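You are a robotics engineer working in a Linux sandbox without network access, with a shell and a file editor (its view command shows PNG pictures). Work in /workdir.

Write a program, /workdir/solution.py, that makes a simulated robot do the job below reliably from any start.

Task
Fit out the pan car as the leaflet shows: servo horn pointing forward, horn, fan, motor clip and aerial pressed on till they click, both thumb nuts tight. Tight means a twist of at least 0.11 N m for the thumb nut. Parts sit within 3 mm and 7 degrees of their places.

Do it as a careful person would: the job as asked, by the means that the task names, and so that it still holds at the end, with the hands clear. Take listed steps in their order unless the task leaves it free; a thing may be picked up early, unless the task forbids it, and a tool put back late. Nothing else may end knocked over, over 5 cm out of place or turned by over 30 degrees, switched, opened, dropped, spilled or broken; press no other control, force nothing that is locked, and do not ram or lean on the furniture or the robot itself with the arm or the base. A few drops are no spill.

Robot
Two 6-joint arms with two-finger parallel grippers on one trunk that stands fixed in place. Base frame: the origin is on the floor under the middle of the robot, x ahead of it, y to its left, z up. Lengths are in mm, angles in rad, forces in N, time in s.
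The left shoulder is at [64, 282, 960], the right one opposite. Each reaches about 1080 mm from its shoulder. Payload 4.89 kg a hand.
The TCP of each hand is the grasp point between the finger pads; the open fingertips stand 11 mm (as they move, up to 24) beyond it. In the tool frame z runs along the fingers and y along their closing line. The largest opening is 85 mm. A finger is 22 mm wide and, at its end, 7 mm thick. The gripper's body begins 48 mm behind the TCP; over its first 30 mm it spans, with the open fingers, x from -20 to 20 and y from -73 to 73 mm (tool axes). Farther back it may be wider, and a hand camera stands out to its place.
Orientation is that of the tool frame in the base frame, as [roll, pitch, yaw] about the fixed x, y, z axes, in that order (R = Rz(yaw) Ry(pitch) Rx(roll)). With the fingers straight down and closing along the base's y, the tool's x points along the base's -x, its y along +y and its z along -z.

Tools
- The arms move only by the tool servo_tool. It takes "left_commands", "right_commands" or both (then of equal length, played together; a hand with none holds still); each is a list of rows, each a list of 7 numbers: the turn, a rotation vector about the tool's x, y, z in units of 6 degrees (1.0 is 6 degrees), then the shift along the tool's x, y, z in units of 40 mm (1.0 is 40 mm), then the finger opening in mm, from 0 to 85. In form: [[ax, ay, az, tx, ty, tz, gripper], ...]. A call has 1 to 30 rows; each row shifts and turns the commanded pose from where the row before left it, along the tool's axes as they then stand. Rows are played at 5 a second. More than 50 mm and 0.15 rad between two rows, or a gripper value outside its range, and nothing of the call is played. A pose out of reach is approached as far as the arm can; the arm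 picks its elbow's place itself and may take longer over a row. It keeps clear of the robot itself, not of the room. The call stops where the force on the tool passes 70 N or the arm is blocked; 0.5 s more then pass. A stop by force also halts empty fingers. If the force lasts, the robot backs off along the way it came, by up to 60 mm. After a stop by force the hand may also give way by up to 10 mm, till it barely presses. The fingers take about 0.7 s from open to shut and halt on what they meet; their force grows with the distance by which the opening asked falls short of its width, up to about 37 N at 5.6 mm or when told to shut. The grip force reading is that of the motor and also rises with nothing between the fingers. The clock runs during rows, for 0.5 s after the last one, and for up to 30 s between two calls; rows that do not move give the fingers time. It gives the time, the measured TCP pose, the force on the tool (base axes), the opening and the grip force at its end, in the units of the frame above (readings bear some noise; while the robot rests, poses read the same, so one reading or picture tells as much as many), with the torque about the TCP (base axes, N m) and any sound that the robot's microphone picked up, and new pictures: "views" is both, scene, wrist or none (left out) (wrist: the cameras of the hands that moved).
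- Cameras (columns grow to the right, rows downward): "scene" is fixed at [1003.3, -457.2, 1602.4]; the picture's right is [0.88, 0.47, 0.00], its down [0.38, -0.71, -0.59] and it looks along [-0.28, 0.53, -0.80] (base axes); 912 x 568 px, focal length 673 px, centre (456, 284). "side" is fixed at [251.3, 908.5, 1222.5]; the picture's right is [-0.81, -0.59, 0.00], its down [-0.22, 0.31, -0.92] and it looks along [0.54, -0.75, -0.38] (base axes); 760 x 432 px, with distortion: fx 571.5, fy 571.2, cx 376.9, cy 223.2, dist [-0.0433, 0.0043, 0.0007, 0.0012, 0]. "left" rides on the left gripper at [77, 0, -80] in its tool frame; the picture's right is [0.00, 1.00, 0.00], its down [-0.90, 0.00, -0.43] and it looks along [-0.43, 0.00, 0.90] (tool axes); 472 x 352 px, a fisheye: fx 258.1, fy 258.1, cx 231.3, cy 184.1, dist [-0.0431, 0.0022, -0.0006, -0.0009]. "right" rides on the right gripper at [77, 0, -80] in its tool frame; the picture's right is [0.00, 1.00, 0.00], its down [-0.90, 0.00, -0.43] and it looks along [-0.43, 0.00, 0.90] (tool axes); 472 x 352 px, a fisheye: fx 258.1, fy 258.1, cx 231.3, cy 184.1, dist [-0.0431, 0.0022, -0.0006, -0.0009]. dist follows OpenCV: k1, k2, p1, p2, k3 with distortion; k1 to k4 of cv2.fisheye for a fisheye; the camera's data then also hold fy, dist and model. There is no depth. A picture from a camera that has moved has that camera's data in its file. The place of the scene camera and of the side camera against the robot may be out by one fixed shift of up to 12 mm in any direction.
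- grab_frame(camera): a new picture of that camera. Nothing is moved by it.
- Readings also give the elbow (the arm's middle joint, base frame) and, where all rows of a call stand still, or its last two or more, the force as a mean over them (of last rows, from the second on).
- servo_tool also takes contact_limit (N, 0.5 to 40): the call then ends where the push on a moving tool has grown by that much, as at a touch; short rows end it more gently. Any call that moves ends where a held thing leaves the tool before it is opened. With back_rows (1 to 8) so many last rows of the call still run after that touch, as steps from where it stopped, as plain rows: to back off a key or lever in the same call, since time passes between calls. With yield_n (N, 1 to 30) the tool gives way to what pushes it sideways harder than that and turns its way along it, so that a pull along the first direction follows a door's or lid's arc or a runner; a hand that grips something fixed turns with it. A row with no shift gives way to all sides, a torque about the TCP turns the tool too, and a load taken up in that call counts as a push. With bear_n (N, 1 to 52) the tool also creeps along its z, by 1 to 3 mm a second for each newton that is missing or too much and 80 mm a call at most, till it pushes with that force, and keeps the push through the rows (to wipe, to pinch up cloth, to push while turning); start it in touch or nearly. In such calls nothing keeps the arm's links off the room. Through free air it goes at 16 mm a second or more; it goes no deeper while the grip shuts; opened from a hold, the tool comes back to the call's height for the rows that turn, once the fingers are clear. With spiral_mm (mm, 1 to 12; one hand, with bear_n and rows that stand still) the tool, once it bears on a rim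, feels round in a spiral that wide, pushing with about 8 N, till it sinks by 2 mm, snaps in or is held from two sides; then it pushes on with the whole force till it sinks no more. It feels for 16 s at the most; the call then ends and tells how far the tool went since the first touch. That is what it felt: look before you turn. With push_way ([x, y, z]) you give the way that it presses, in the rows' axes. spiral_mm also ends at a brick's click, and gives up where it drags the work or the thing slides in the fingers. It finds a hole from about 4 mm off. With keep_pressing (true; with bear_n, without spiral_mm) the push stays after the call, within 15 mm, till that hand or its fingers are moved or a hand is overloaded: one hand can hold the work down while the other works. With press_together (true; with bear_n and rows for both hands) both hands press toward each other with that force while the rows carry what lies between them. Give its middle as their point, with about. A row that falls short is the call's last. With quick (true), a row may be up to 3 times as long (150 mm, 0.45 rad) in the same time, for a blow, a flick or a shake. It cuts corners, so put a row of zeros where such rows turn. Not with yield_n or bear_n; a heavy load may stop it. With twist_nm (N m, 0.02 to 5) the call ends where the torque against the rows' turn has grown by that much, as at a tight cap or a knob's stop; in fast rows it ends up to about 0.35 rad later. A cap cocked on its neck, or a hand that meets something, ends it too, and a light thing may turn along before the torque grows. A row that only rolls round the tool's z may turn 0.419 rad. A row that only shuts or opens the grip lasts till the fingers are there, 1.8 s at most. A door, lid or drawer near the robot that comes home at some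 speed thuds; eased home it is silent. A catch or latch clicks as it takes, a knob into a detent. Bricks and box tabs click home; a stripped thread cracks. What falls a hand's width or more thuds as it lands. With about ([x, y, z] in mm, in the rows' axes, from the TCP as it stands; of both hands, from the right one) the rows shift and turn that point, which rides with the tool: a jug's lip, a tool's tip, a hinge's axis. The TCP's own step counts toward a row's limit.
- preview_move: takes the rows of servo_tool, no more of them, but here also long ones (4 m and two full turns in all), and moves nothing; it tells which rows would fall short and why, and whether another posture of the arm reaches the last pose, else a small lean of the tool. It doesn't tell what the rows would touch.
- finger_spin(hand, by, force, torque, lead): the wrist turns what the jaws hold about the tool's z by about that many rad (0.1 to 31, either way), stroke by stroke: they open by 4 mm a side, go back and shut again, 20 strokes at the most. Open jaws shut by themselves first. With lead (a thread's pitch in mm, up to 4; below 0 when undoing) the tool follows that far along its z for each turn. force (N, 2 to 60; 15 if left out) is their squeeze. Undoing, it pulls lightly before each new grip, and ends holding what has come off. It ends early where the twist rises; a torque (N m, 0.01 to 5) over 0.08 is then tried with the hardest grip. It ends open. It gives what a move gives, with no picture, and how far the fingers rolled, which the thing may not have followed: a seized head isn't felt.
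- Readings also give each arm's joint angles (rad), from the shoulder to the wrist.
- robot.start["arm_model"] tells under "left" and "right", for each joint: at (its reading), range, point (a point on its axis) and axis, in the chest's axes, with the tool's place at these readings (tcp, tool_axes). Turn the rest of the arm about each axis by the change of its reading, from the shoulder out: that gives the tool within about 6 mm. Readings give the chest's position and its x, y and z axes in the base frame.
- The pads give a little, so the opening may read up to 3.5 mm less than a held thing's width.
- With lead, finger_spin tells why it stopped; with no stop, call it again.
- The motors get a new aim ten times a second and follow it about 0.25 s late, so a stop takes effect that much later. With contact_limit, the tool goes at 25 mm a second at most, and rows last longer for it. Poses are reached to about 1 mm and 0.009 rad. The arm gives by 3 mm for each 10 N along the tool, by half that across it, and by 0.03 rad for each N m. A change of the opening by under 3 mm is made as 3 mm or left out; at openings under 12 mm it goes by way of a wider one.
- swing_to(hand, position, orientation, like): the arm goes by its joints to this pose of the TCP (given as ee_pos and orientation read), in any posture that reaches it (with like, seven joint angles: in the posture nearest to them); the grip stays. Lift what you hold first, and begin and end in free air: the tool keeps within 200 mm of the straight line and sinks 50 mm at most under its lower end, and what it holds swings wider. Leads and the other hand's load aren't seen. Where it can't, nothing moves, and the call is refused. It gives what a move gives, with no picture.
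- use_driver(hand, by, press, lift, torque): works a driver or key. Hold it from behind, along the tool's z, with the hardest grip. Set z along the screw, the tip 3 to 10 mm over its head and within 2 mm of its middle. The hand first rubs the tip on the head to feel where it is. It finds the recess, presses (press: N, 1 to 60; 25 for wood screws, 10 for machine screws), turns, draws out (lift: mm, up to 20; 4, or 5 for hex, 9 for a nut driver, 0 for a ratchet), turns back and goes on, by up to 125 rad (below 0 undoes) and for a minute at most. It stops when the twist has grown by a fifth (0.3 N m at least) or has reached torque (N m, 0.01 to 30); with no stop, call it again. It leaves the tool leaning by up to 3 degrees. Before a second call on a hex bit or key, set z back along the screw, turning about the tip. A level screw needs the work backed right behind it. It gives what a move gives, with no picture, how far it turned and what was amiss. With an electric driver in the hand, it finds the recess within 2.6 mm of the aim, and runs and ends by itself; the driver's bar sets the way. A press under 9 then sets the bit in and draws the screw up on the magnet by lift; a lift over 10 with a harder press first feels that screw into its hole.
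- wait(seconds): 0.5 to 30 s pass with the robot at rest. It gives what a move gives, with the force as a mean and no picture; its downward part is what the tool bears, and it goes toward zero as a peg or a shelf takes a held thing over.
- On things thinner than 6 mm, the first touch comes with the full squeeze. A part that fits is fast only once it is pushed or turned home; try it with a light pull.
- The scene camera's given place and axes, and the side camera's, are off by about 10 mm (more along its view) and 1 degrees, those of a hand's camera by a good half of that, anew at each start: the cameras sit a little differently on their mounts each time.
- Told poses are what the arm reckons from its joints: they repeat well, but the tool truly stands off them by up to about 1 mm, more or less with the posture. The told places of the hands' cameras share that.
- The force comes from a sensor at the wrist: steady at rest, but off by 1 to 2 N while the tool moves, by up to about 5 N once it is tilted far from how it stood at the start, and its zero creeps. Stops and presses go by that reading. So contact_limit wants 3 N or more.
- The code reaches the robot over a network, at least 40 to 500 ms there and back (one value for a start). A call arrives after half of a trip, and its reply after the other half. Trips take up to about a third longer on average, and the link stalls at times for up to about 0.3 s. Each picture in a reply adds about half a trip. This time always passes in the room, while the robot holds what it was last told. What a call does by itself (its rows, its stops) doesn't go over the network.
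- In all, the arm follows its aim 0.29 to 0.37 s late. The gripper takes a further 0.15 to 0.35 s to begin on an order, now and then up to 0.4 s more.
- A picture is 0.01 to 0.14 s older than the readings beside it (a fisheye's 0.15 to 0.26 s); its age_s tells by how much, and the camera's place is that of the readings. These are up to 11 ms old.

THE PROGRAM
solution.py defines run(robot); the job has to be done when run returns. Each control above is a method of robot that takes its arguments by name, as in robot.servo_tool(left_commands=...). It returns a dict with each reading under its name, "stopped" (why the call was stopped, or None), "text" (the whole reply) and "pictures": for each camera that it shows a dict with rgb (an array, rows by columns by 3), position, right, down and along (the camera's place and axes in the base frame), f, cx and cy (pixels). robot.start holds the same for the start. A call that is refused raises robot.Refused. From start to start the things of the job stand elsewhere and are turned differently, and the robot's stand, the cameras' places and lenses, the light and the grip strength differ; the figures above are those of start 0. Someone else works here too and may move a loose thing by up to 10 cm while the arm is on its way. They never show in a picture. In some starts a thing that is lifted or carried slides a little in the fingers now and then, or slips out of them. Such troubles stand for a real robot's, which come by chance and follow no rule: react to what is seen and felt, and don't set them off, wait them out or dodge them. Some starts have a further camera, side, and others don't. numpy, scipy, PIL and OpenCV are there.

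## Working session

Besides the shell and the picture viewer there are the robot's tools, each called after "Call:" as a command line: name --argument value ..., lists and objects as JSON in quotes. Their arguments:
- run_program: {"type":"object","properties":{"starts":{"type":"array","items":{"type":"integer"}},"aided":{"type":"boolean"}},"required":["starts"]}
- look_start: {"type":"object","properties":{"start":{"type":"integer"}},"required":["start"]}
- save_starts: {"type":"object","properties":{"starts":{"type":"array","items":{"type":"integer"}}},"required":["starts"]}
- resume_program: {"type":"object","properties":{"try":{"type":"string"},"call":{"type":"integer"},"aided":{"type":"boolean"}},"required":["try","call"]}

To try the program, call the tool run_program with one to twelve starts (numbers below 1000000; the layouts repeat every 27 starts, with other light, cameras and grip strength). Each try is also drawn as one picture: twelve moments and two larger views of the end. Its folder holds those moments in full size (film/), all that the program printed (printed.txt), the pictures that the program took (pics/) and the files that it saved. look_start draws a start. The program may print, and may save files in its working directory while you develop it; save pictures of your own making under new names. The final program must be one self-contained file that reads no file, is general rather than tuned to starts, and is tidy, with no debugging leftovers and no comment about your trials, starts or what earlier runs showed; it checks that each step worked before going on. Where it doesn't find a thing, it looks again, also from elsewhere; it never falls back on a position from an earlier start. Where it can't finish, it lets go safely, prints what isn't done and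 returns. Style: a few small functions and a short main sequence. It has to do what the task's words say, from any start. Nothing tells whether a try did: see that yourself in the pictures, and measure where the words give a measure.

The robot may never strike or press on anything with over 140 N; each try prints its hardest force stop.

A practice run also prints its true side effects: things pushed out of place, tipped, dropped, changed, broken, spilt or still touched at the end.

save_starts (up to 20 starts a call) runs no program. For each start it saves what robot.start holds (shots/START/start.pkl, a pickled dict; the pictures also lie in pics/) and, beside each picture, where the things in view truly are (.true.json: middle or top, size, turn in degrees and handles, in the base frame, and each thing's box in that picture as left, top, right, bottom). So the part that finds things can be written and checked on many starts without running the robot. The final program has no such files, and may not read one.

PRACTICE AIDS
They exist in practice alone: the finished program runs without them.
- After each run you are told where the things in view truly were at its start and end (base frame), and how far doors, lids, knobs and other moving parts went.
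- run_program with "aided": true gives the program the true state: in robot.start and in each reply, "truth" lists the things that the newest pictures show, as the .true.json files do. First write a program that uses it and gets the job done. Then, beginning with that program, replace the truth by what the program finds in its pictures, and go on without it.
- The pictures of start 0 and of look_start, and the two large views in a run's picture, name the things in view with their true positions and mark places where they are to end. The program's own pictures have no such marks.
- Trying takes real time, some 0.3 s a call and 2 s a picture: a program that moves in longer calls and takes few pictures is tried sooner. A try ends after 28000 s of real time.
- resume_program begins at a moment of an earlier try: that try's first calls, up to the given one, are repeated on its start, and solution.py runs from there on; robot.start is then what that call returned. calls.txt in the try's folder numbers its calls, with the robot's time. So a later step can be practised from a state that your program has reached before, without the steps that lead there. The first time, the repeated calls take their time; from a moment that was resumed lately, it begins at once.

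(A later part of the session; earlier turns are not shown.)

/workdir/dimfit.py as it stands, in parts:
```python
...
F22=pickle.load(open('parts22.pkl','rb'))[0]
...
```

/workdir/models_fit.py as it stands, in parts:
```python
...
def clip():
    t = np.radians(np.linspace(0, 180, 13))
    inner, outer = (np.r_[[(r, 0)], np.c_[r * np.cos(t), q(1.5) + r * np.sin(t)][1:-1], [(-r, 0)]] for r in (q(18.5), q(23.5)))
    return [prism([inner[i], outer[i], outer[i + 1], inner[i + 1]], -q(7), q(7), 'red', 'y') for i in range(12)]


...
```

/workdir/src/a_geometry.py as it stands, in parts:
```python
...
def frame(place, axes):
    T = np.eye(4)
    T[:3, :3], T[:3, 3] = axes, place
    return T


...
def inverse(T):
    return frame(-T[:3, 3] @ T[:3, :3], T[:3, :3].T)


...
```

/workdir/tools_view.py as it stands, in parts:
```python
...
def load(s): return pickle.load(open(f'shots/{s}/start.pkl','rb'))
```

```bash
cd /workdir; cat models_q.py; echo ------; cat dimfit.py; echo ------; cat base0.py
```

```text
def transponder():
    return [prism(oblong(q(9), q(11)), 0, q(14), 'red'), mark(oblong(q(8), q(3.5)), 14, 'white')]


def servo():
    top = q(33)
    return [prism(oblong(q(10), q(20)), 0, top, 'purple'), prism(oblong(q(9), q(27)), q(27), q(29.5), 'purple'),
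            prism(circle(q(8), 0, q(-10)), top, q(38), 'purple'), prism(circle(q(2.5), 0, q(-10), 12), 38, q(43), 'yellow'),
            prism(oblong(10.05, 20.05), q(17), q(26))]


def horn():
    top = q(10)
    return [prism(circle(q(7)), 0, top, 'white'), prism(mirrored([(4, q(5.5)), (q(24), q(3.5))]), 0, q(4), 'white'),
            mark(circle(q(2.7), sides=12), top), mark(circle(q(1.8), q(19), sides=8), q(9))]


def controller():
    top, fin = q(15), q(20)
    return ([prism(oblong(q(19), q(16)), 0, top, 'blue'), prism(oblong(q(17), q(15)), top, fin, 'blue')]
            + [prism(circle(q(1.2), x, y, 8), fin, q(24)) for x, y in oblong(q(12), q(12))])


def receiver():
    top = q(16)
    return [prism(oblong(q(18), q(12)), 0, top, 'white')] + [
        mark(oblong(q(2.5), q(1), x * q(13.5), y * q(2)), top) for x in (-1, 1) for y in (-3, -1, 1, 3)]


def fan():
    top = q(10)
    return ([prism(oblong(q(15), q(15)), 0, top, 'black'), mark(circle(q(13)), top), mark(circle(q(4.5), sides=12), q(9.5), 'white')]
            + [mark(circle(q(1.8), x, y, 8), top) for x, y in oblong(q(12), q(12))])


def motor():
    can = circle(q(18), 0, 18, 32)
    a, b = q(17), q(-20)
    return [prism(can, a, q(25), 'black', 'y'), prism(circle(q(17.9), 0, 18, 32), b, a, 'metal', 'y'), prism(can, q(-25), b, 'purple', 'y'),
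            prism(circle(q(10), 0, 18), q(-39), q(-32), 'black', 'y')]


def clip():
    t = np.radians(np.linspace(0, 180, 13))
    inner, outer = (np.r_[[(r, 0)], np.c_[r * np.cos(t), q(1.5) + r * np.sin(t)][1:-1], [(-r, 0)]] for r in (q(18.5), q(23.5)))
    return [prism([inner[i], outer[i], outer[i + 1], inner[i + 1]], -q(7), q(7), 'red', 'y') for i in range(12)]


def battery():
    top = q(25)
    return [prism(oblong(q(23.5), q(48)), 0, top, 'yellow'), mark(oblong(q(17.5), q(41)), top, 'black')]


def strap():
    top, w = q(3), q(8)
    return ([prism(mirrored([(w, 65), (5, q(68)), (-5, q(68)), (-w, 65)]), 0, top, 'orange'), prism(oblong(w, q(48)), top, q(10), 'orange')]
            + [mark(circle(q(3.2), 0, y * q(60), 12), top) for y in (-1, 1)])


def nut():
    top = q(13)
    return [prism(circle(q(9.2)), 0, top, 'yellow'), mark(circle(q(3), sides=12), top)]


def foam():
    top = q(18)
    return ([prism(mirrored([(q(-19), q(66)), (q(-8), q(64)), (q(4), q(55)), (q(13), q(38)), (q(18), q(15))]), 0, top, 'black')]
            + [mark(circle(q(3.2), q(-2), y * q(30), 12), top) for y in (-1, 1)])


def brace():
    top, w = q(9), q(9)
    return ([prism(mirrored([(w, 37), (6, q(40)), (-6, q(40)), (-w, 37)]), 0, top, 'green')]
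            + [mark(circle(q(3.3), 0, y * q(30), 12), top) for y in (-1, 1)] + [mark(circle(q(4), 0, y * q(14), 12), top) for y in (-1, 0, 1)])


def aerial():
    return [prism(circle(q(7.5)), 0, q(15), 'pink'), prism(circle(q(2), sides=12), 15, 74, 'pink'), prism(circle(q(2.6), sides=12), q(74), q(84), 'black')]


def pocket(x, y, half_x, half_y, floor, rim, wall):
    return ([prism(oblong(wall / 2, half_y + wall, x + s * (half_x + wall / 2), y), floor, rim, 'black') for s in (-1, 1)]
            + [prism(oblong(half_x, wall / 2, x, y + s * (half_y + wall / 2)), floor, rim, 'black') for s in (-1, 1)])


def car():
    deck = q(8.8)
    plate = [(q(-167), q(27)), (q(-160), q(40)), (q(-150), q(42)), (q(-80), q(42)), (q(-70), q(56)), (q(-53), q(67)), (q(-28), q(67)), (q(-19), q(58)), (q(50), q(58)),
             (q(89), q(36)), (q(124), q(34)), (q(136), q(43)), (q(166), q(43)), (q(173.5), q(27))]
    block = q(17)
    solids = [prism(mirrored(plate), q(6), deck, 'black'), prism(oblong(q(13.5), q(18), q(112.5)), deck, block, 'black'),
              prism(circle(q(7), q(23.5), q(3.5)), deck, q(11), 'black'), prism(circle(q(2.5), 23.5, 3.5, 12), 11, q(21), 'black'),
              prism(circle(q(24), -146, q(29)), q(-38), q(-32), 'white', 'y'), prism(circle(q(3), q(-146), q(29), 12), -62, 62, 'black', 'y'),
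              prism(oblong(q(12), q(1.5), q(-108.5), q(28)), deck, q(32), 'blue'), prism(oblong(q(12), q(1.5), q(-108.5), q(-29)), deck, q(22), 'blue')]
    solids += pocket(q(-40.5), q(0), q(24), q(48.5), deck, q(17), q(2.5)) + pocket(q(23.5), q(37), q(18.5), q(12.5), deck, q(15), q(2.5))
    solids += pocket(q(23.5), q(-34), q(19.5), q(16.5), deck, q(15), q(2.5)) + pocket(q(71.5), q(10), q(10.5), q(20.5), deck, q(21), q(2.5))
    solids += pocket(q(112.5), q(0), q(9.5), q(11.5), block, q(22), q(2.5))
    for s in (-1, 1):
        solids += [prism(circle(q(4.5), q(-40.5), s * q(60), 16), deck, q(34), 'blue'), prism(circle(q(2.5), -40.5, s * 60, 12), 34, q(46)),
                   prism(circle(q(3), q(155.5), s * q(30), 12), deck, q(55), 'black'),
                   prism(circle(q(29), q(-146), q(29), 32), s * q(62), s * q(98), 'black', 'y'),
                   prism(circle(q(28), q(112.5), q(28), 32), s * q(72), s * q(96), 'black', 'y'),
                   prism([(q(99), s * 18), (q(125), s * 18), (q(119), s * q(66)), (q(106), s * q(66))], q(13), q(17), 'black'),
                   prism(oblong(q(3), q(5), -108.5 + s * q(20.5), q(19)), deck, q(29), 'blue'),
                   prism(oblong(q(2.5), q(4), -108.5 + s * q(20.5), q(-18.5)), deck, q(27), 'blue')]
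        solids += [mark(circle(q(2.3), x, s * y, 8), deck) for x, y in ((q(-160.5), q(24)), (q(-88.5), q(34)), (q(-74.5), q(30)))]
    return solids
------
import re,sys,pickle,json
exec(open('src/a_geometry.py').read());exec(open('src/c_view.py').read())
np.set_printoptions(suppress=True,linewidth=200,precision=2)
SRC=open('models_q.py').read()
Q=[];SP=[]
def _sub(m):Q.append(float(m.group(1)));SP.append(m.span());return f'Q[{len(Q)-1}]'
code=re.sub(r'q\((-?[\d.]+)\)',_sub,SRC);Q=np.array(Q);exec(code)
F0=pickle.load(open('parts0_left.pkl','rb'))[0]+pickle.load(open('parts0_right.pkl','rb'))[0]+pickle.load(open('car0.pkl','rb'))[0]
F22=pickle.load(open('parts22.pkl','rb'))[0]
FING=Shape([prism(oblong(22,16,0,s*57),-100,-26) for s in(-1,1)]+[prism(oblong(12,5,0,s*46.5),-100,12) for s in(-1,1)]+[prism(oblong(22,50),-100,-45)],0)
def mk(f):return View(f['cam'],frame(f['C2'],f['A2']),[(FING,frame(f['p'],f['R']))])
def sets(F,tag,x,y,yaw,pre=np.eye(4)):return [[mk(f) for f in F if f['tag']==tag],shift(x,y,740)@turn(z=yaw)@pre]
JOBS=dict(
 transponder=lambda:[sets(F22,'lap transponder',885,352,158),sets(F0,'lap transponder',977,362,-42)],
 servo=lambda:[sets(F0,'steering servo',689,465,180)],horn=lambda:[sets(F22,'servo horn',932,392,37+180,shift(-8.5))],
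 controller=lambda:[sets(F0,'speed controller',670,22,169)],receiver=lambda:[sets(F0,'radio receiver',666,105,16)],
 fan=lambda:[sets(F0,'cooling fan',805,-136,-153)],motor=lambda:[sets(F0,'brushless motor',742,-211,-38+180,shift(0,7))],
 clip=lambda:[sets(F0,'motor clip',631,219,76,shift(0,12.5,7)@turn(x=90))],
 battery=lambda:[sets(F22,'short race battery',690,-161,-93),sets(F0,'short race battery',892,-10,-89)],
 strap=lambda:[sets(F0,'battery strap',865,-122,172)],nut=lambda:[sets(F0,'thumb nut',912,-200,0)],
 foam=lambda:[sets(F22,'foam bumper',655,342,240),sets(F0,'foam bumper',950,497,103)],brace=lambda:[sets(F0,'bumper brace',824,545,153)],
 aerial=lambda:[sets(F0,'aerial mast',704,525,0)],car=lambda:[sets(F0,'car',845,216,90),sets(F22,'car',848,129,86)])
def corners(fn):return np.concatenate([r.reshape(-1,3) for r,_ in fn()])
def overlay(v,sh,T,half,c=None,n=360,gam=0.7):
    c=apply(T,sh.middle if c is None else c);d=c-v.eye[:3,3];L=np.linalg.norm(d);d/=L
    r=unit(np.cross(d,[0,0,1.]));dn=np.cross(d,r);a=np.linspace(-half,half,n)
    qq=v.project(c+a[None,:,None]*r+a[:,None,None]*dn).astype(np.float32)
    im=cv2.remap(v.rgb[:,:,::-1],qq,None,cv2.INTER_CUBIC);im=(np.clip(im/220.,0,1)**gam*255).astype(np.uint8)
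    D=apply(T,sh.points[Edges(v,sh,T,2).index])-v.eye[:3,3];D=D*(L/(D@d))[:,None]
    for x,y in zip(D@r,D@dn):cv2.circle(im,(int(round((x+half)/2/half*(n-1)*16)),int(round((y+half)/2/half*(n-1)*16))),14,(0,255,255) if gam<.7 else (0,255,0),-1,cv2.LINE_AA,4)
    return im
def dimfit(name,reaches=(4,4,3,3,2.5,2.5,2,2,2),grey=1.0):
    fn=globals()[name];S=JOBS[name]();c0=corners(fn);idx=[]
    for i in range(len(Q)):
        Q[i]+=.01;ch=abs(corners(fn)-c0).max()>0;Q[i]-=.01
        if ch:idx.append(i)
    q0=Q[idx].copy();n=len(idx)
    for it,reach in enumerate(reaches):
        sh=Shape(fn(),1.0 if name!='car' else 2.0);dC=[]
        for i in idx:Q[i]+=.01;dC.append((corners(fn)-sh.corners)/.01);Q[i]-=.01
        dC=np.array(dC);J=[];r=[];w=[]
        for k,(V,T) in enumerate(S):
            for v in V:
                e=Edges(v,sh,T,reach,grey=grey)
                if len(e.index)<5:continue
                g=np.array([e.offsets(T@shift(*d*.01))/.01 for d in np.eye(3)]).T
                a,b=sh.ends[0][e.index],sh.ends[1][e.index];s=sh.share[e.index]
                j=np.zeros((len(a),n+4*len(S)));j[:,:n]=np.einsum('qnk,nk->nq',dC[:,a]*(1-s)+dC[:,b]*s,g)*(it>1)
                j[:,n+4*k:n+4*k+4]=np.array([e.offsets(M@T)/.01 for M in(shift(.01),shift(0,.01),shift(*T[:3,3])@turn(z=.01)@shift(*-T[:3,3]),shift(z=.01))]).T
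                o,ww=e.peaks();J.append(j);r.append(o);w.append(ww)
        J=np.concatenate(J);r=np.concatenate(r);w=np.concatenate(w);x=np.zeros(J.shape[1])
        for _ in range(6):
            ww=w/(1+((r-J@x)/(reach/4))**2);pr=np.r_[[2.]*n,[1,1,1,1e5]*len(S)]
            x=np.linalg.solve(J.T@(J*ww[:,None])+np.diag(pr),J.T@(ww*r)+pr*np.r_[q0-Q[idx],np.zeros(4*len(S))])
        Q[idx]+=x[:n]
        for k,s in enumerate(S):
            d=x[n+4*k:n+4*k+4];T=s[1];s[1]=shift(d[0],d[1],d[3])@shift(*T[:3,3])@turn(z=d[2])@shift(*-T[:3,3])@T
    print(name,'med',np.median(abs(r[w>.5])).round(2),[(s[1][:3,3].round(1).tolist(),round(float(heading(s[1])),1)) for s in S])
    print('   ',' '.join(f'{a:g}>{b:.1f}' for a,b in zip(q0,Q[idx])))
    return Shape(fn()),S
def write():
    s=SRC
    for (a,b),v in list(zip(SP,Q))[::-1]:s=s[:a]+f'q({round(v,1):g})'+s[b:]
    open('models_fit.py','w').write(s)
if __name__=='__main__':
    rows=[]
    for name in sys.argv[1:]:
        sh,S=dimfit(name,grey=1 if name in('horn','receiver','fan','foam','motor','car') else .6);V,T=S[0]
        rows+=[overlay(V[i],sh,T,np.linalg.norm(sh.high-sh.low)*.55,n=300) for i in(len(V)//2-1,len(V)//2)]
    write()
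    while len(rows)%6:rows.append(rows[0]*0)
    cv2.imwrite('v/a.png',np.vstack([np.hstack(rows[i:i+6]) for i in range(0,len(rows),6)]))
------
import numpy as np, cv2, pickle, time
from scipy.spatial.transform import Rotation as Rot
def rpy(o): return Rot.from_euler('xyz',o).as_matrix()
def down(yaw=0,pitch=0):
    return Rot.from_euler('z',yaw,degrees=True).as_matrix()@Rot.from_euler('y',-pitch,degrees=True).as_matrix()@np.diag([-1.,1,-1])
class Arm:
    def __init__(s,robot,side):
        s.r=robot;s.side=side;s.last=robot.start;s.grip=85.;s.sync()
    def sync(s):
        s.p=np.array(s.last[s.side+'_ee_pos'],float);s.R=rpy(s.last[s.side+'_orientation'])
    def rows(s,p,R,grip,step=40.):
        rv=Rot.from_matrix(s.R.T@R).as_rotvec()
        n=int(max(1,np.ceil(np.linalg.norm(p-s.p)/step),np.ceil(np.linalg.norm(rv)/0.14)))
        out=[];Rc=s.R
        for i in range(n):
            out.append([*map(float,rv/n/np.radians(6)),*map(float,Rc.T@(p-s.p)/n/40),float(grip)])
            Rc=Rc@Rot.from_rotvec(rv/n).as_matrix()
        return out
    def go(s,p=None,R=None,grip=None,views='none',hold=0,step=40.,**kw):
        p=s.p if p is None else np.array(p,float);R=s.R if R is None else R
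        if grip is not None:s.grip=grip
        rows=s.rows(p,R,s.grip,step)+[[0,0,0,0,0,0,float(s.grip)]]*hold
        while rows:
            a,rows=rows[:30],rows[30:]
            s.last=s.r.servo_tool(**{s.side+'_commands':a},views='none' if rows else views,**kw)
            if s.last['stopped']:break
        s.sync()
        open('moves.txt','a').write(' '.join(map(str,(s.side,'t',s.last['t'],'to',np.round(p,1),'err',np.round(s.p-p,1),'rot',np.round(np.degrees(Rot.from_matrix(s.R@R.T).as_rotvec()),2),'F',s.last[s.side+'_force'],'w',s.last[s.side+'_gripper_width'],s.last['stopped'])))+'\n')
        return s.last
def ik(side,p,R):
    "returns (stretch of the two long links, q7, heading)"
    sg=1 if side=='left' else -1
    w=np.array(p)-242*R[:,2]-np.array([60,420*sg,960.])
    d=np.hypot(w[0],w[1]); h=np.arctan2(w[1],w[0])+sg*np.arcsin(134/d)
    n=np.array([-np.sin(h),np.cos(h),0])
    a=np.cross(R[:,2],n);a/=np.linalg.norm(a)
    v=w-100*a+sg*134*n
    return np.linalg.norm(v),np.arctan2(R[:,1]@-a,R[:,0]@-a),h
```

```bash
cd /workdir; cat solution.py; echo -----; cat ba.py; echo ----; cat ortho.py geo.py crop.py tab.py t1.py tools_view.py; ls runs runs/* | head -60
```

```text
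import numpy as np, cv2, pickle, time
from scipy.spatial.transform import Rotation as Rot
def rpy(o): return Rot.from_euler('xyz',o).as_matrix()
def down(yaw=0,pitch=0):
    return Rot.from_euler('z',yaw,degrees=True).as_matrix()@Rot.from_euler('y',-pitch,degrees=True).as_matrix()@np.diag([-1.,1,-1])
class Arm:
    def __init__(s,robot,side):
        s.r=robot;s.side=side;s.last=robot.start;s.grip=85.;s.sync()
    def sync(s):
        s.p=np.array(s.last[s.side+'_ee_pos'],float);s.R=rpy(s.last[s.side+'_orientation'])
    def rows(s,p,R,grip,step=40.):
        rv=Rot.from_matrix(s.R.T@R).as_rotvec()
        n=int(max(1,np.ceil(np.linalg.norm(p-s.p)/step),np.ceil(np.linalg.norm(rv)/0.14)))
        out=[];Rc=s.R
        for i in range(n):
            out.append([*map(float,rv/n/np.radians(6)),*map(float,Rc.T@(p-s.p)/n/40),float(grip)])
            Rc=Rc@Rot.from_rotvec(rv/n).as_matrix()
        return out
    def go(s,p=None,R=None,grip=None,views='none',hold=0,step=40.,**kw):
        p=s.p if p is None else np.array(p,float);R=s.R if R is None else R
        if grip is not None:s.grip=grip
        rows=s.rows(p,R,s.grip,step)+[[0,0,0,0,0,0,float(s.grip)]]*hold
        while rows:
            a,rows=rows[:30],rows[30:]
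            s.last=s.r.servo_tool(**{s.side+'_commands':a},views='none' if rows else views,**kw)
            if s.last['stopped']:break
        s.sync()
        open('moves.txt','a').write(' '.join(map(str,(s.side,'t',s.last['t'],'to',np.round(p,1),'err',np.round(s.p-p,1),'rot',np.round(np.degrees(Rot.from_matrix(s.R@R.T).as_rotvec()),2),'F',s.last[s.side+'_force'],'w',s.last[s.side+'_gripper_width'],s.last['stopped'])))+'\n')
        return s.last
def ik(side,p,R):
    "returns (stretch of the two long links, q7, heading)"
    sg=1 if side=='left' else -1
    w=np.array(p)-242*R[:,2]-np.array([60,420*sg,960.])
    d=np.hypot(w[0],w[1]); h=np.arctan2(w[1],w[0])+sg*np.arcsin(134/d)
    n=np.array([-np.sin(h),np.cos(h),0])
    a=np.cross(R[:,2],n);a/=np.linalg.norm(a)
    v=w-100*a+sg*134*n
    return np.linalg.norm(v),np.arctan2(R[:,1]@-a,R[:,0]@-a),h
TH=[{'name': 'pan car chassis', 'centre': [848.0, 129.0, 769.0], 'size': [347.0, 196.0, 58.0], 'yaw': -94.0, 'tilt': 0, 'foot_top_z': [740.0, 798.0], 'box': [317, 193, 487, 291]}, {'name': 'steering servo', 'centre': [833.0, 377.0, 761.0], 'size': [20.0, 54.0, 43.0], 'yaw': 6.0, 'tilt': 0, 'foot_top_z': [740.0, 783.0], 'box': [314, 190, 334, 210]}, {'name': 'radio receiver', 'centre': [694.0, 164.0, 748.0], 'size': [36.0, 24.0, 16.0], 'yaw': 151.0, 'tilt': 0, 'foot_top_z': [740.0, 756.0], 'box': [302, 247, 323, 261]}, {'name': 'speed controller', 'centre': [696.0, 70.0, 752.0], 'size': [38.0, 32.0, 24.0], 'yaw': 170.0, 'tilt': 0, 'foot_top_z': [740.0, 764.0], 'box': [326, 261, 352, 283]}, {'name': 'lap transponder', 'centre': [885.0, 352.0, 747.0], 'size': [18.0, 22.0, 14.0], 'yaw': 158.0, 'tilt': 0, 'foot_top_z': [740.0, 754.0], 'box': [345, 201, 353, 210]}, {'name': 'short race battery', 'centre': [690.0, -161.0, 752.0], 'size':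 [47.0, 96.0, 25.0], 'yaw': -93.0, 'tilt': 0, 'foot_top_z': [740.0, 765.0], 'box': [379, 312, 452, 359]}, {'name': 'battery strap', 'centre': [888.0, -195.0, 745.0], 'size': [16.0, 136.0, 10.0], 'yaw': -83.0, 'tilt': 0, 'foot_top_z': [740.0, 750.0], 'box': [498, 297, 556, 331]}, {'name': 'foam bumper', 'centre': [655.0, 342.0, 749.0], 'size': [38.0, 132.0, 18.0], 'yaw': 60.0, 'tilt': 0, 'foot_top_z': [740.0, 758.0], 'box': [226, 219, 290, 234]}, {'name': 'bumper brace', 'centre': [839.0, 459.0, 744.0], 'size': [18.0, 80.0, 9.0], 'yaw': 80.0, 'tilt': 0, 'foot_top_z': [740.0, 749.0], 'box': [293, 193, 326, 201]}, {'name': 'brushless motor', 'centre': [826.0, -261.0, 758.0], 'size': [36.0, 64.0, 36.0], 'yaw': 65.0, 'tilt': 0, 'foot_top_z': [740.0, 776.0], 'box': [511, 321, 561, 350]}, {'name': 'servo horn', 'centre': [932.0, 392.0, 745.0], 'size': [31.0, 14.0, 11.0], 'yaw': 37.0, 'tilt': 0, 'foot_top_z': [740.0, 751.0], 'box': [354, 194, 362, 202]}, {'name': 'cooling fan', 'centre': [687.0, 245.0, 745.0], 'size': [30.0, 30.0, 10.0], 'yaw': -93.0, 'tilt': 0, 'foot_top_z': [740.0, 750.0], 'box': [281, 235, 301, 248]}, {'name': 'motor clip', 'centre': [713.0, -93.0, 747.0], 'size': [47.0, 14.0, 25.0], 'yaw': 75.0, 'tilt': 90, 'foot_top_z': [740.0, 754.0], 'box': [388, 302, 410, 323]}, {'name': 'aerial mast', 'centre': [791.0, 417.0, 782.0], 'size': [15.0, 15.0, 84.0], 'yaw': -60.0, 'tilt': 0, 'foot_top_z': [740.0, 824.0], 'box': [296, 172, 303, 209]}, {'name': 'thumb nut', 'centre': [898.0, -115.0, 746.0], 'size': [19.0, 19.0, 13.0], 'yaw': -112.0, 'tilt': 0, 'foot_top_z': [740.0, 753.0], 'box': [491, 282, 503, 293]}, {'name': 'thumb nut', 'centre': [648.0, -279.0, 746.0], 'size': [19.0, 19.0, 13.0], 'yaw': 154.0, 'tilt': 0, 'foot_top_z': [740.0, 753.0], 'box': [438, 386, 454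, 402]}]
CAM=np.array([77,0,-80.]);AX=np.array([-0.4294,0,0.9031])
HP=np.array([[x,y,z] for x in(-12,12) for y in(-52,52) for z in(11,-10,-26)]+[[x,y,-48] for x in(-20,20) for y in range(-73,74,18)]+[[77+x,y,-80+z] for x in(-22,22) for y in(-22,0,22) for z in(-20,14)]+[[x,y,z] for x in(-50,50) for y in(-45,0,45) for z in(-100,-150,-200,-250)])
def clear(p,R):
    P=p+HP@R.T
    if P[:,2].min()<765:return False
    if ((P[:,0]>1010+(P[:,2]-740)*0.58)&(P[:,1]<340)&(P[:,1]>-190)).any():return False
    if ((P[:,0]>930)&(P[:,1]>460)&(P[:,2]<850)).any():return False
    for t in TH:
        a=np.radians(t['yaw']);D=P-t['centre'];u=D[:,0]*np.cos(a)+D[:,1]*np.sin(a);v=-D[:,0]*np.sin(a)+D[:,1]*np.cos(a)
        if ((abs(u)<t['size'][0]/2+20)&(abs(v)<t['size'][1]/2+20)&(P[:,2]<t['foot_top_z'][1]+10)).any():return False
    return True
def run(robot):
    A={'left':Arm(robot,'left'),'right':Arm(robot,'right')}
    log=[]
    def shot(a,p,R,tag):
        a.go([a.p[0],a.p[1],850]) if ik(a.side,[a.p[0],a.p[1],850],a.R)[0]<815 else None
        a.go([p[0],p[1],850],R)
        r=a.go(p,R,views='wrist',hold=3);log.append((tag,r))
    def around(a,c,tag,rev):
        for yaw in [-150,-100,-50,0,50,100,150][::rev]:
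          for pitch,off in((8,-22),(38,0)):
            R=down(yaw,pitch);ax=R@Rot.from_euler('y',-off,degrees=True).apply(AX)
            for d in range(64,200,4):
                p=c-ax*d-R@CAM
                if clear(p,R) and ik(a.side,p,R)[0]<812 and ik(a.side,[p[0],p[1],850],R)[0]<815:
                    shot(a,p,R,tag);break
    L,Rt=A['left'],A['right']
    out=open('ctl.txt','w')
    def raw(rows,note,**kw):
        L.last=robot.servo_tool(left_commands=rows,views='none',**kw);p0,R0=L.p,L.R;L.sync()
        print(note,L.last['t'],'d',(L.p-p0).round(2),'r',(Rot.from_matrix(L.R@R0.T).as_rotvec()*1000).round(1),'p',L.p,file=out)
    L.go([700,300,900],down());print('start',L.p,file=out)
    Z=[0,0,0,0,0,0,85]
    for i in range(3):raw([Z],'zero')
    for d in (0.1,0.1,0.1,0.3,0.3,0.3,-0.3,-0.3,0.6,-0.6,1,-1,1,-1,3,-3,10,-10):raw([[0,0,0,0,d/40,0,85]],f'y{d}')
    for d in (0.3,0.3,-0.3,1,1,1,1,-4):raw([[0,0,0,0,0,d/40,85]],f'z{d}')
    for d in (0.2,0.2,-0.2,1,-1):raw([[0,d/6,0,0,0,0,85]],f'ry{d}')
    raw([[0,0,0,0,0,0.1,85]]*5,'z20 in 5');raw([Z],'zero')
    raw([[0,0,0,0,0,-0.1,85]]*5,'z-20 in 5');raw([Z],'zero')
    raw([[0,0,0,0,1,0,85]]*3,'y120');raw([Z],'zero');raw([Z]*3,'zero')
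    raw([[0,0,0,0,-1,0,85]]*3+[Z]*3,'y-120 hold');raw([Z],'zero')
    for i in range(6):
        L.go([760,250,860],down(40));print('conv',(L.p-[760,250,860]).round(2),(Rot.from_matrix(L.R@down(40).T).as_rotvec()*1000).round(1),file=out)
    out.close()
    Rt.go([560,-500,1000],down())
    rev=1
    for n in ['servo horn','lap transponder','foam bumper','short race battery']:
        t=[t for t in TH if t['name']==n][-1]
        around(L,np.array(t['centre'],float),n,rev);rev=-rev
    for X in(-110,-40,23,72,112,150):
        a=np.radians(86);c=np.array([848+X*np.cos(a),129+X*np.sin(a),762])
        for yaw,pitch in [(-4,45),(-4,30),(-49,35),(-94,35),(-94,0),(176-15,10),(86,0),(86,35),(41,35)][::rev]:
            R=down(yaw,pitch);ax=R@AX
            for d in range(64,220,4):
                p=c-ax*d-R@CAM
                if clear(p,R) and ik('left',p,R)[0]<812 and ik('left',[p[0],p[1],850],R)[0]<815:
                    shot(L,p,R,'car');break
        rev=-rev
    pickle.dump(log,open('log.pkl','wb'))
-----
import pickle,numpy as np,cv2,sys
from scipy.spatial.transform import Rotation as Rot
from scipy.optimize import least_squares
from scipy.sparse import lil_matrix
def rpy(o): return Rot.from_euler('xyz',o).as_matrix()
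def frames(log,side,sel=lambda t:True):
    F=[]
    for t,r in log:
        if side in r['pictures'] and sel(t):
            c=r['pictures'][side]
            F.append(dict(tag=t,cam=c,rgb=c['rgb'],C=np.array(c['position']),A=np.array([c['right'],c['down'],c['along']]).T,p=np.array(r[side+'_ee_pos']),R=rpy(r[side+'_orientation']),w=r[side+'_gripper_width'],q=r[side+'_joint angles']))
    return F
K0=np.array([258.1,231.3,184.1,-0.0431,0.0022])
def pix(X,K=K0):
    r=np.hypot(X[...,0],X[...,1])+1e-9;t=np.arctan2(r,X[...,2]);t2=t*t
    s=K[0]*t*(1+t2*(K[3]+t2*(K[4]+t2*(-0.0006-0.0009*t2))))/r
    return np.stack([K[1]+s*X[...,0],K[2]+s*X[...,1]],-1)
def unpix(uv,K=K0):
    q=(uv-K[1:3])/K[0];rd=np.linalg.norm(q,axis=-1)+1e-9;t=rd.copy()
    for _ in range(8):
        t2=t*t;t=rd/(1+t2*(K[3]+t2*(K[4]+t2*(-0.0006-0.0009*t2))))
    return np.concatenate([q*(np.sin(t)/rd)[...,None],np.cos(t)[...,None]],-1)
def adj(f,h): return f['C']+f['A']@h[:3],f['A']@Rot.from_rotvec(h[3:6]/100).as_matrix()
def run(F,free_K=False,per=0.0,win=99):
    sift=cv2.SIFT_create(contrastThreshold=0.012)
    for f in F:
        g=cv2.cvtColor(f['rgb'],cv2.COLOR_RGB2GRAY);g=(np.sqrt(cv2.GaussianBlur(g,(0,0),0.6)/255.)*255).astype(np.uint8)
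        m=np.zeros_like(g);cv2.circle(m,(231,184),235,255,-1);m[225:,:165]=0;m[225:,300:]=0;m[335:]=0
        kp,de=sift.detectAndCompute(g,m);k=[i for i,p in enumerate(kp) if p.size<14]
        f['uv']=np.array([kp[i].pt for i in k])-0.25;d=de[k];f['de']=np.sqrt(d/d.sum(1,keepdims=True));f['d']=unpix(f['uv'])
    M=[]
    for i in range(len(F)):
        for j in range(max(0,i-win),i):
            S=F[i]['de']@F[j]['de'].T;o=np.argsort(-S,1)[:,:2];a=np.arange(len(S))
            d=np.sqrt(np.maximum(2-2*S[a[:,None],o],0));ok=(d[:,0]<0.75*d[:,1])&(S.argmax(0)[o[:,0]]==a)
            M+=[(i,j,x,o[x,0]) for x in a[ok]]
    M=np.array(M);D1=np.array([F[i]['d'][a] for i,j,a,b in M]);D2=np.array([F[j]['d'][b] for i,j,a,b in M])
    def epi(h):
        CA=[adj(f,h) for f in F];C=np.array([c for c,a in CA]);A=np.array([a for c,a in CA])
        u=np.einsum('nij,nj->ni',A[M[:,0]],D1);v=np.einsum('nij,nj->ni',A[M[:,1]],D2);b=C[M[:,1]]-C[M[:,0]]
        n1=np.cross(b,u);n2=np.cross(b,v)
        return 258*(n1*v).sum(1)/np.sqrt((n1**2).sum(1)+(n2**2).sum(1)+1e-9)
    h=np.zeros(6)
    for s in (5,2,0.7): h=least_squares(epi,h,loss='cauchy',f_scale=s).x
    e=epi(h);ok=abs(e)<1.5;print('matches',len(M),ok.sum(),'h',h.round(2),'med',np.median(abs(e[ok])))
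    par={}
    def find(a):
        while par.setdefault(a,a)!=a:a=par[a]
        return a
    for i,j,a,b in M[ok]:par[find((i,a))]=find((j,b))
    T={}
    for k in list(par):T.setdefault(find(k),[]).append(k)
    obs=[];X=[];CA=[adj(f,h) for f in F]
    for t in T.values():
        if len(t)<3 or len({i for i,a in t})<len(t):continue
        N=np.zeros((3,3));b=np.zeros(3)
        for i,a in t:
            d=CA[i][1]@F[i]['d'][a];m=np.eye(3)-np.outer(d,d);N+=m;b+=m@CA[i][0]
        x=np.linalg.solve(N,b)
        if max(np.linalg.norm(pix((x-CA[i][0])@CA[i][1])-F[i]['uv'][a]) for i,a in t)<3 and np.linalg.norm(x-CA[t[0][0]][0])<500:
            obs+=[(i,len(X),*F[i]['uv'][a]) for i,a in t];X.append(x)
    obs=np.array(obs);X=np.array(X);I=obs[:,0].astype(int);J=obs[:,1].astype(int);n=len(F)
    C0=np.array([f['C'] for f in F]);A0=np.array([f['A'] for f in F]);P0=np.array([f['p'] for f in F])
    def cams(x):
        h=x[:6];e=x[11:11+6*n].reshape(n,6)*per;E=Rot.from_rotvec(e[:,3:]/500).as_matrix()
        C=C0+A0@h[:3];return P0+np.einsum('nij,nj->ni',E,C-P0)+e[:,:3],E@A0@Rot.from_rotvec(h[3:6]/100).as_matrix(),K0+x[6:11]*[1,1,1,.01,.01]*free_K
    def res(x):
        C,A,K=cams(x);Y=x[11+6*n:].reshape(-1,3)
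        return np.r_[(pix(np.einsum('ni,nij->nj',Y[J]-C[I],A[I]),K)-obs[:,2:]).ravel(),x[6:11]*0.02,x[11:11+6*n]*0.3]
    x=np.r_[h,np.zeros(5+6*n),X.ravel()]
    from scipy.sparse import csr_matrix,diags,identity
    from scipy.sparse.linalg import spsolve
    m=2*len(obs);I2=np.repeat(I,2);J2=np.repeat(J,2)
    for it in range(12):
        r=res(x);rows=[];cols=[];vals=[]
        def add(idx,col):
            y=x.copy();y[idx]+=1e-4;d=(res(y)-r)[:m]/1e-4;rows.append(np.arange(m));cols.append(col);vals.append(d)
        for k in range(11):add([k],np.full(m,k))
        for k in range(6):add(11+k+6*np.arange(n),11+k+6*I2)
        for k in range(3):add(11+6*n+k+3*np.arange(len(X)),11+6*n+k+3*J2)
        rows.append(m+np.arange(5+6*n));cols.append(6+np.arange(5+6*n));vals.append(np.r_[[0.02]*5,[0.3]*6*n])
        Jm=csr_matrix((np.concatenate(vals),(np.concatenate(rows),np.concatenate(cols))),shape=(len(r),len(x)))
        w=1/(1+(r/0.5)**2);w[m:]=1
        x=x-spsolve((Jm.T@diags(w)@Jm+1e-6*identity(len(x))).tocsc(),Jm.T@(w*r))
    r=res(x)[:m];C,A,K=cams(x)
    print('pts',len(X),'obs',len(obs),'med',np.median(abs(r)).round(3),'h',x[:6].round(2),'K',K.round(4),'frame sd',(x[11:11+6*n].reshape(n,6).std(0)*per).round(2))
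    return C,A,K,x[11+6*n:].reshape(-1,3),x
if __name__=='__main__':
    log=pickle.load(open('runs/005_start0/log.pkl','rb'))
    F=frames(log,'left',lambda t:t=='car')
    m=np.array([f['R'].T@(f['C']-f['p']) for f in F]);print(m.mean(0),m.std(0))
    m=np.array([f['R'].T@f['A'] for f in F]);print(m.mean(0).round(4),m.std(0).max())
    run(F);run(F,True);run(F,True,0.4);C,A,K,X,x=run(F,False,0.4)
    for f,c,a in zip(F,C,A):f['C2']=c;f['A2']=a
    pickle.dump((F,X),open('car0.pkl','wb'))
    k=(X[:,0]>790)&(X[:,0]<900)&(X[:,1]>60)&(X[:,1]<390);print(np.histogram(X[k,2],np.arange(738,760,0.5))[0])
----
from ba import *
def mask():
    m=np.zeros((352,472),np.float32);cv2.circle(m,(231,184),238,1,-1);m[225:,:165]=0;m[225:,295:]=0;m[335:]=0;m[:3]=0;return m
MK=mask()
def plane(F,O,U,V,ur,vr,s=6,maxang=40,gam=0.6,top=None,bare=False):
    "image on plane O+u*U+v*V, u to the right, v up"
    u=np.arange(ur[0],ur[1],1/s);v=np.arange(vr[1],vr[0],-1/s)
    P=(np.array(O)+u[None,:,None]*np.array(U)+v[:,None,None]*np.array(V)).astype(np.float32);N=np.cross(U,V)
    acc=0;ws=1e-12
    for f in F:
        D=P-f['C2'].astype(np.float32);d=np.linalg.norm(D,axis=-1);ca=-(D@N)/d
        w=np.clip((ca-np.cos(np.radians(maxang)))*8,0,1)*(100/d)**4
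        if w.max()<=0:continue
        q=pix(D@f['A2']).astype(np.float32)
        w=w*cv2.remap(MK,q[...,0],q[...,1],cv2.INTER_LINEAR)
        acc=acc+cv2.remap(f['rgb'][:,:,::-1].astype(np.float32),q[...,0],q[...,1],cv2.INTER_CUBIC)*w[...,None];ws=ws+w
    im=acc/ws[...,None]
    im=(np.clip(im/(top or np.percentile(im,99)),0,1)**gam*255).astype(np.uint8)
    if bare:return im
    st=10 if s<10 else 5
    for a in range(int(np.ceil(ur[0]/st))*st,int(ur[1]),st):
        x=int(round((a-ur[0])*s));cv2.line(im,(x,0),(x,8),(0,0,255));cv2.putText(im,str(a),(x-10,20),0,0.38,(0,0,255))
        for b in range(int(np.ceil(vr[0]/st))*st,int(vr[1]),st):
            y=int(round((vr[1]-b)*s));im[max(y-1,0):y+1,max(x-1,0):x+1]=(0,0,255)
    for b in range(int(np.ceil(vr[0]/st))*st,int(vr[1]),st):
        y=int(round((vr[1]-b)*s));cv2.putText(im,str(b),(0,y+4),0,0.38,(0,0,255))
    return im
import numpy as np, cv2
def ray(cam,u,v):
    f=cam['f']; fy=cam.get('fy',f)
    K=np.array([[f,0,cam['cx']],[0,fy,cam['cy']],[0,0,1.]])
    p=np.array([[[u,v]]],float)
    if cam.get('model')=='fisheye': q=cv2.fisheye.undistortPoints(p,K,np.array(cam['dist'],float))[0,0]
    elif 'dist' in cam: q=cv2.undistortPoints(p,K,np.array(cam['dist'],float))[0,0]
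    else: q=np.array([(u-cam['cx'])/f,(v-cam['cy'])/f])
    d=q[0]*np.array(cam['right'])+q[1]*np.array(cam['down'])+np.array(cam['along'])
    return np.array(cam['position'],float),d/np.linalg.norm(d)
def tri(rays):
    A=np.zeros((3,3));b=np.zeros(3)
    for o,d in rays:
        M=np.eye(3)-np.outer(d,d);A+=M;b+=M@o
    p=np.linalg.solve(A,b)
    return p,[float(np.linalg.norm(np.cross(p-o,d))) for o,d in rays]
def onz(cam,u,v,z):
    o,d=ray(cam,u,v); return o+d*(z-o[2])/d[2]
def proj(cam,P):
    P=np.atleast_2d(P)-cam['position']
    x,y,z=P@np.array(cam['right']),P@np.array(cam['down']),P@np.array(cam['along'])
    f=cam['f']
    if cam.get('model')=='fisheye':
        r=np.hypot(x,y)+1e-9;t=np.arctan2(r,z);k=cam['dist'];t2=t*t
        s=t*(1+t2*(k[0]+t2*(k[1]+t2*(k[2]+t2*k[3]))))/r
        return np.stack([cam['cx']+f*s*x,cam['cy']+cam['fy']*s*y],-1)
    x=x/z;y=y/z
    if 'dist' in cam:
        k1,k2,p1,p2,k3=cam['dist'];r2=x*x+y*y;s=1+r2*(k1+r2*(k2+r2*k3))
        x,y=x*s+2*p1*x*y+p2*(r2+2*x*x),y*s+p1*(r2+2*y*y)+2*p2*x*y
    return np.stack([cam['cx']+f*x,cam['cy']+cam.get('fy',f)*y],-1)
from ortho import *
import json
TH={t['name']:t for t in json.load(open('shots/0/pics/000_scene.true.json'))['things']}
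TH['rest']=dict(centre=[783,-18,745],size=[50,50,10],yaw=0)
PF=pickle.load(open('parts0_left.pkl','rb'))[0]+pickle.load(open('parts0_right.pkl','rb'))[0]
def virt(f,c,half,n):
    d=np.array(c)-f['C2'];L=np.linalg.norm(d);d/=L
    r=np.cross(d,[0,0,1.]);r/=np.linalg.norm(r);dn=np.cross(d,r)
    return d,r,dn,L
def crop(f,c,half,n=300,gam=0.7):
    d,r,dn,L=virt(f,c,half,n);a=np.linspace(-half,half,n)
    P=d*L+a[None,:,None]*r+a[:,None,None]*dn
    q=pix(P@f['A2']).astype(np.float32)
    im=cv2.remap(f['rgb'][:,:,::-1],q[...,0],q[...,1],cv2.INTER_CUBIC)
    return (np.clip(im/220.,0,1)**gam*255).astype(np.uint8)
import json,glob,pickle,numpy as np
T={}
for s in range(27):
    th={}
    for f in sorted(glob.glob(f'shots/{s}/pics/*.true.json')):
        for t in json.load(open(f))['things']:
            key=(t['name'],tuple(t['centre']))
            th[key]=t
    T[s]=list(th.values())
names=sorted({t['name'] for s in T for t in T[s]})
print(names)
for n in names:
    print(n, {tuple(t['size']) for s in T for t in T[s] if t['name']==n}, {t['tilt'] for s in T for t in T[s] if t['name']==n})
    print('   ',' '.join(f"{s}:({t['centre'][0]:.0f},{t['centre'][1]:.0f},{t['centre'][2]:.0f},{t['yaw']:.0f})" for s in T for t in T[s] if t['name']==n))
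for s in range(27):
    d=pickle.load(open(f'shots/{s}/start.pkl','rb'))
    print(s,len(T[s]),d['left_ee_pos'],d['right_ee_pos'],d['pictures']['scene']['position'],round(d['pictures']['scene']['f']),list(d['pictures']), d['pictures']['left']['f'],d['pictures']['left']['rgb'].shape)
from dimfit import *
sh,S=dimfit('car',(5,5,4,4,3,3,2.5,2.5,2,2,2));write()
V,T=S[1]
ims=[]
for P,half in (((-115,10,20),55),((-20,30,15),55),((100,0,20),60)):
    c=apply(T,P)
    vs=sorted([v for v in V if 80<v.project(c)[0]<390 and 60<v.project(c)[1]<200],key=lambda v:np.linalg.norm(v.eye[:3,3]-c))
    ims.append(np.vstack([overlay(v,sh,T,half,P,600,.6) for v in (vs[0],vs[3])]))
fs=[]
for F in([f for f in F0[:100]],F22):
    a=np.percentile(np.array([f['rgb'][:,:,::-1] for f in F]),60,axis=0)[215:,10:235]
    fs.append(cv2.resize((np.clip(a/150,0,1)**.6*255).astype(np.uint8),None,fx=4,fy=4,interpolation=cv2.INTER_CUBIC))
cv2.imwrite('v/a.png',np.vstack([np.hstack(ims),np.hstack(fs)]))
import pickle,sys,json,numpy as np,cv2
def load(s): return pickle.load(open(f'shots/{s}/start.pkl','rb'))
runs:
002_start1
004_start0
005_start0
006_start0
007_start22

runs/002_start1:
pics

runs/004_start0:
calls.txt
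film
film.png
log.pkl
pics
printed.txt
solution.py

runs/005_start0:
calls.txt
film
film.png
log.pkl
pics
printed.txt
solution.py

runs/006_start0:
calls.txt
film
film.png
log.pkl
moves.txt
pics
printed.txt
solution.py

runs/007_start22:
calls.txt
ctl.txt
film
film.png
log.pkl
moves.txt
pics
printed.txt
solution.py
```

View /workdir/start0/pics/000_scene.png

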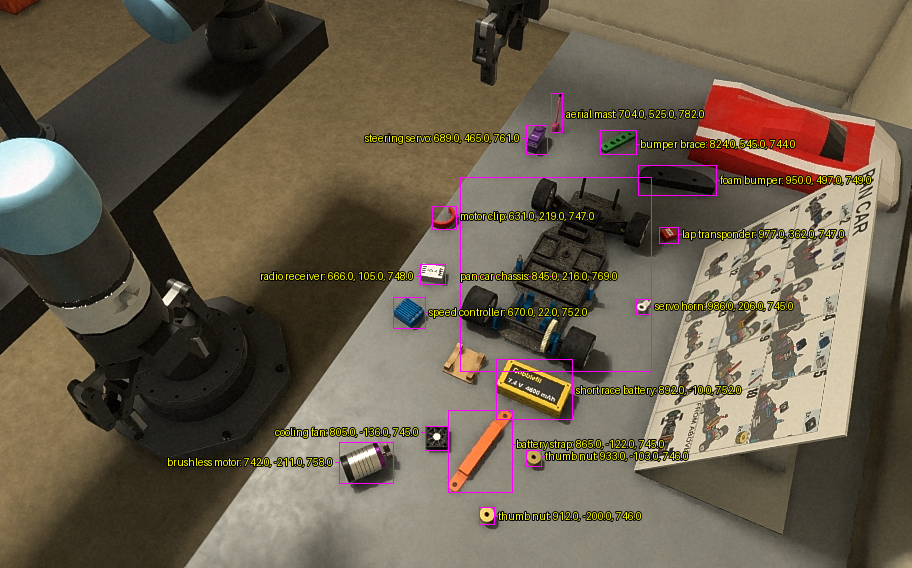

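```bash
cd /workdir; export OMP_NUM_THREADS=1; cat > t2.py <<'E'
from dimfit import *
F0L=pickle.load(open('parts0_left.pkl','rb'))[0];F0R=pickle.load(open('parts0_right.pkl','rb'))[0]
out={}
for k,F in (('0L',F0L),('22L',F22),('0R',F0R)):
    M=np.array([inverse(frame(f['p'],f['R']))@frame(f['C2'],f['A2']) for f in F]);m=M.mean(0)
    u,s,vt=np.linalg.svd(m[:3,:3]);m[:3,:3]=u@vt
    Mt=np.array([inverse(frame(f['p'],f['R']))@frame(f['C'],f['A']) for f in F]).mean(0)
    print(k,len(F),m[:3,3],M[:,:3,3].std(0),Mt[:3,3],np.mean([f['w'] for f in F]),np.std([f['w'] for f in F]))
    cam=dict(F[0]['cam']);cam['rgb']=np.percentile(np.array([f['rgb'] for f in F]),60,axis=0).astype(np.uint8)
    out[k]=(cam,m,Mt)
pickle.dump(out,open('fing.pkl','wb'))
rows=[]
for k in out:
    a=out[k][0]['rgb'][215:,20:450,::-1].astype(float)
    rows.append(cv2.resize((np.clip(a/150,0,1)**.55*255).astype(np.uint8),None,fx=3.5,fy=3.5,interpolation=cv2.INTER_CUBIC))
cv2.imwrite('v/a.png',np.vstack(rows))
E
python t2.py
```

```text
0L 99 [ 81.3    2.51 -87.33] [0.62 0.7  0.34] [ 76.93  -0.05 -79.96] 85.10000000000001 1.4210854715202004e-14
22L 92 [ 73.27   0.56 -77.7 ] [0.65 0.61 0.32] [ 76.89  -0.09 -80.01] 85.0 0.0
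0R 52 [ 76.25  -1.48 -79.06] [0.64 0.72 0.37] [ 76.92  -0.11 -79.99] 85.10000000000004 4.263256414560601e-14
```

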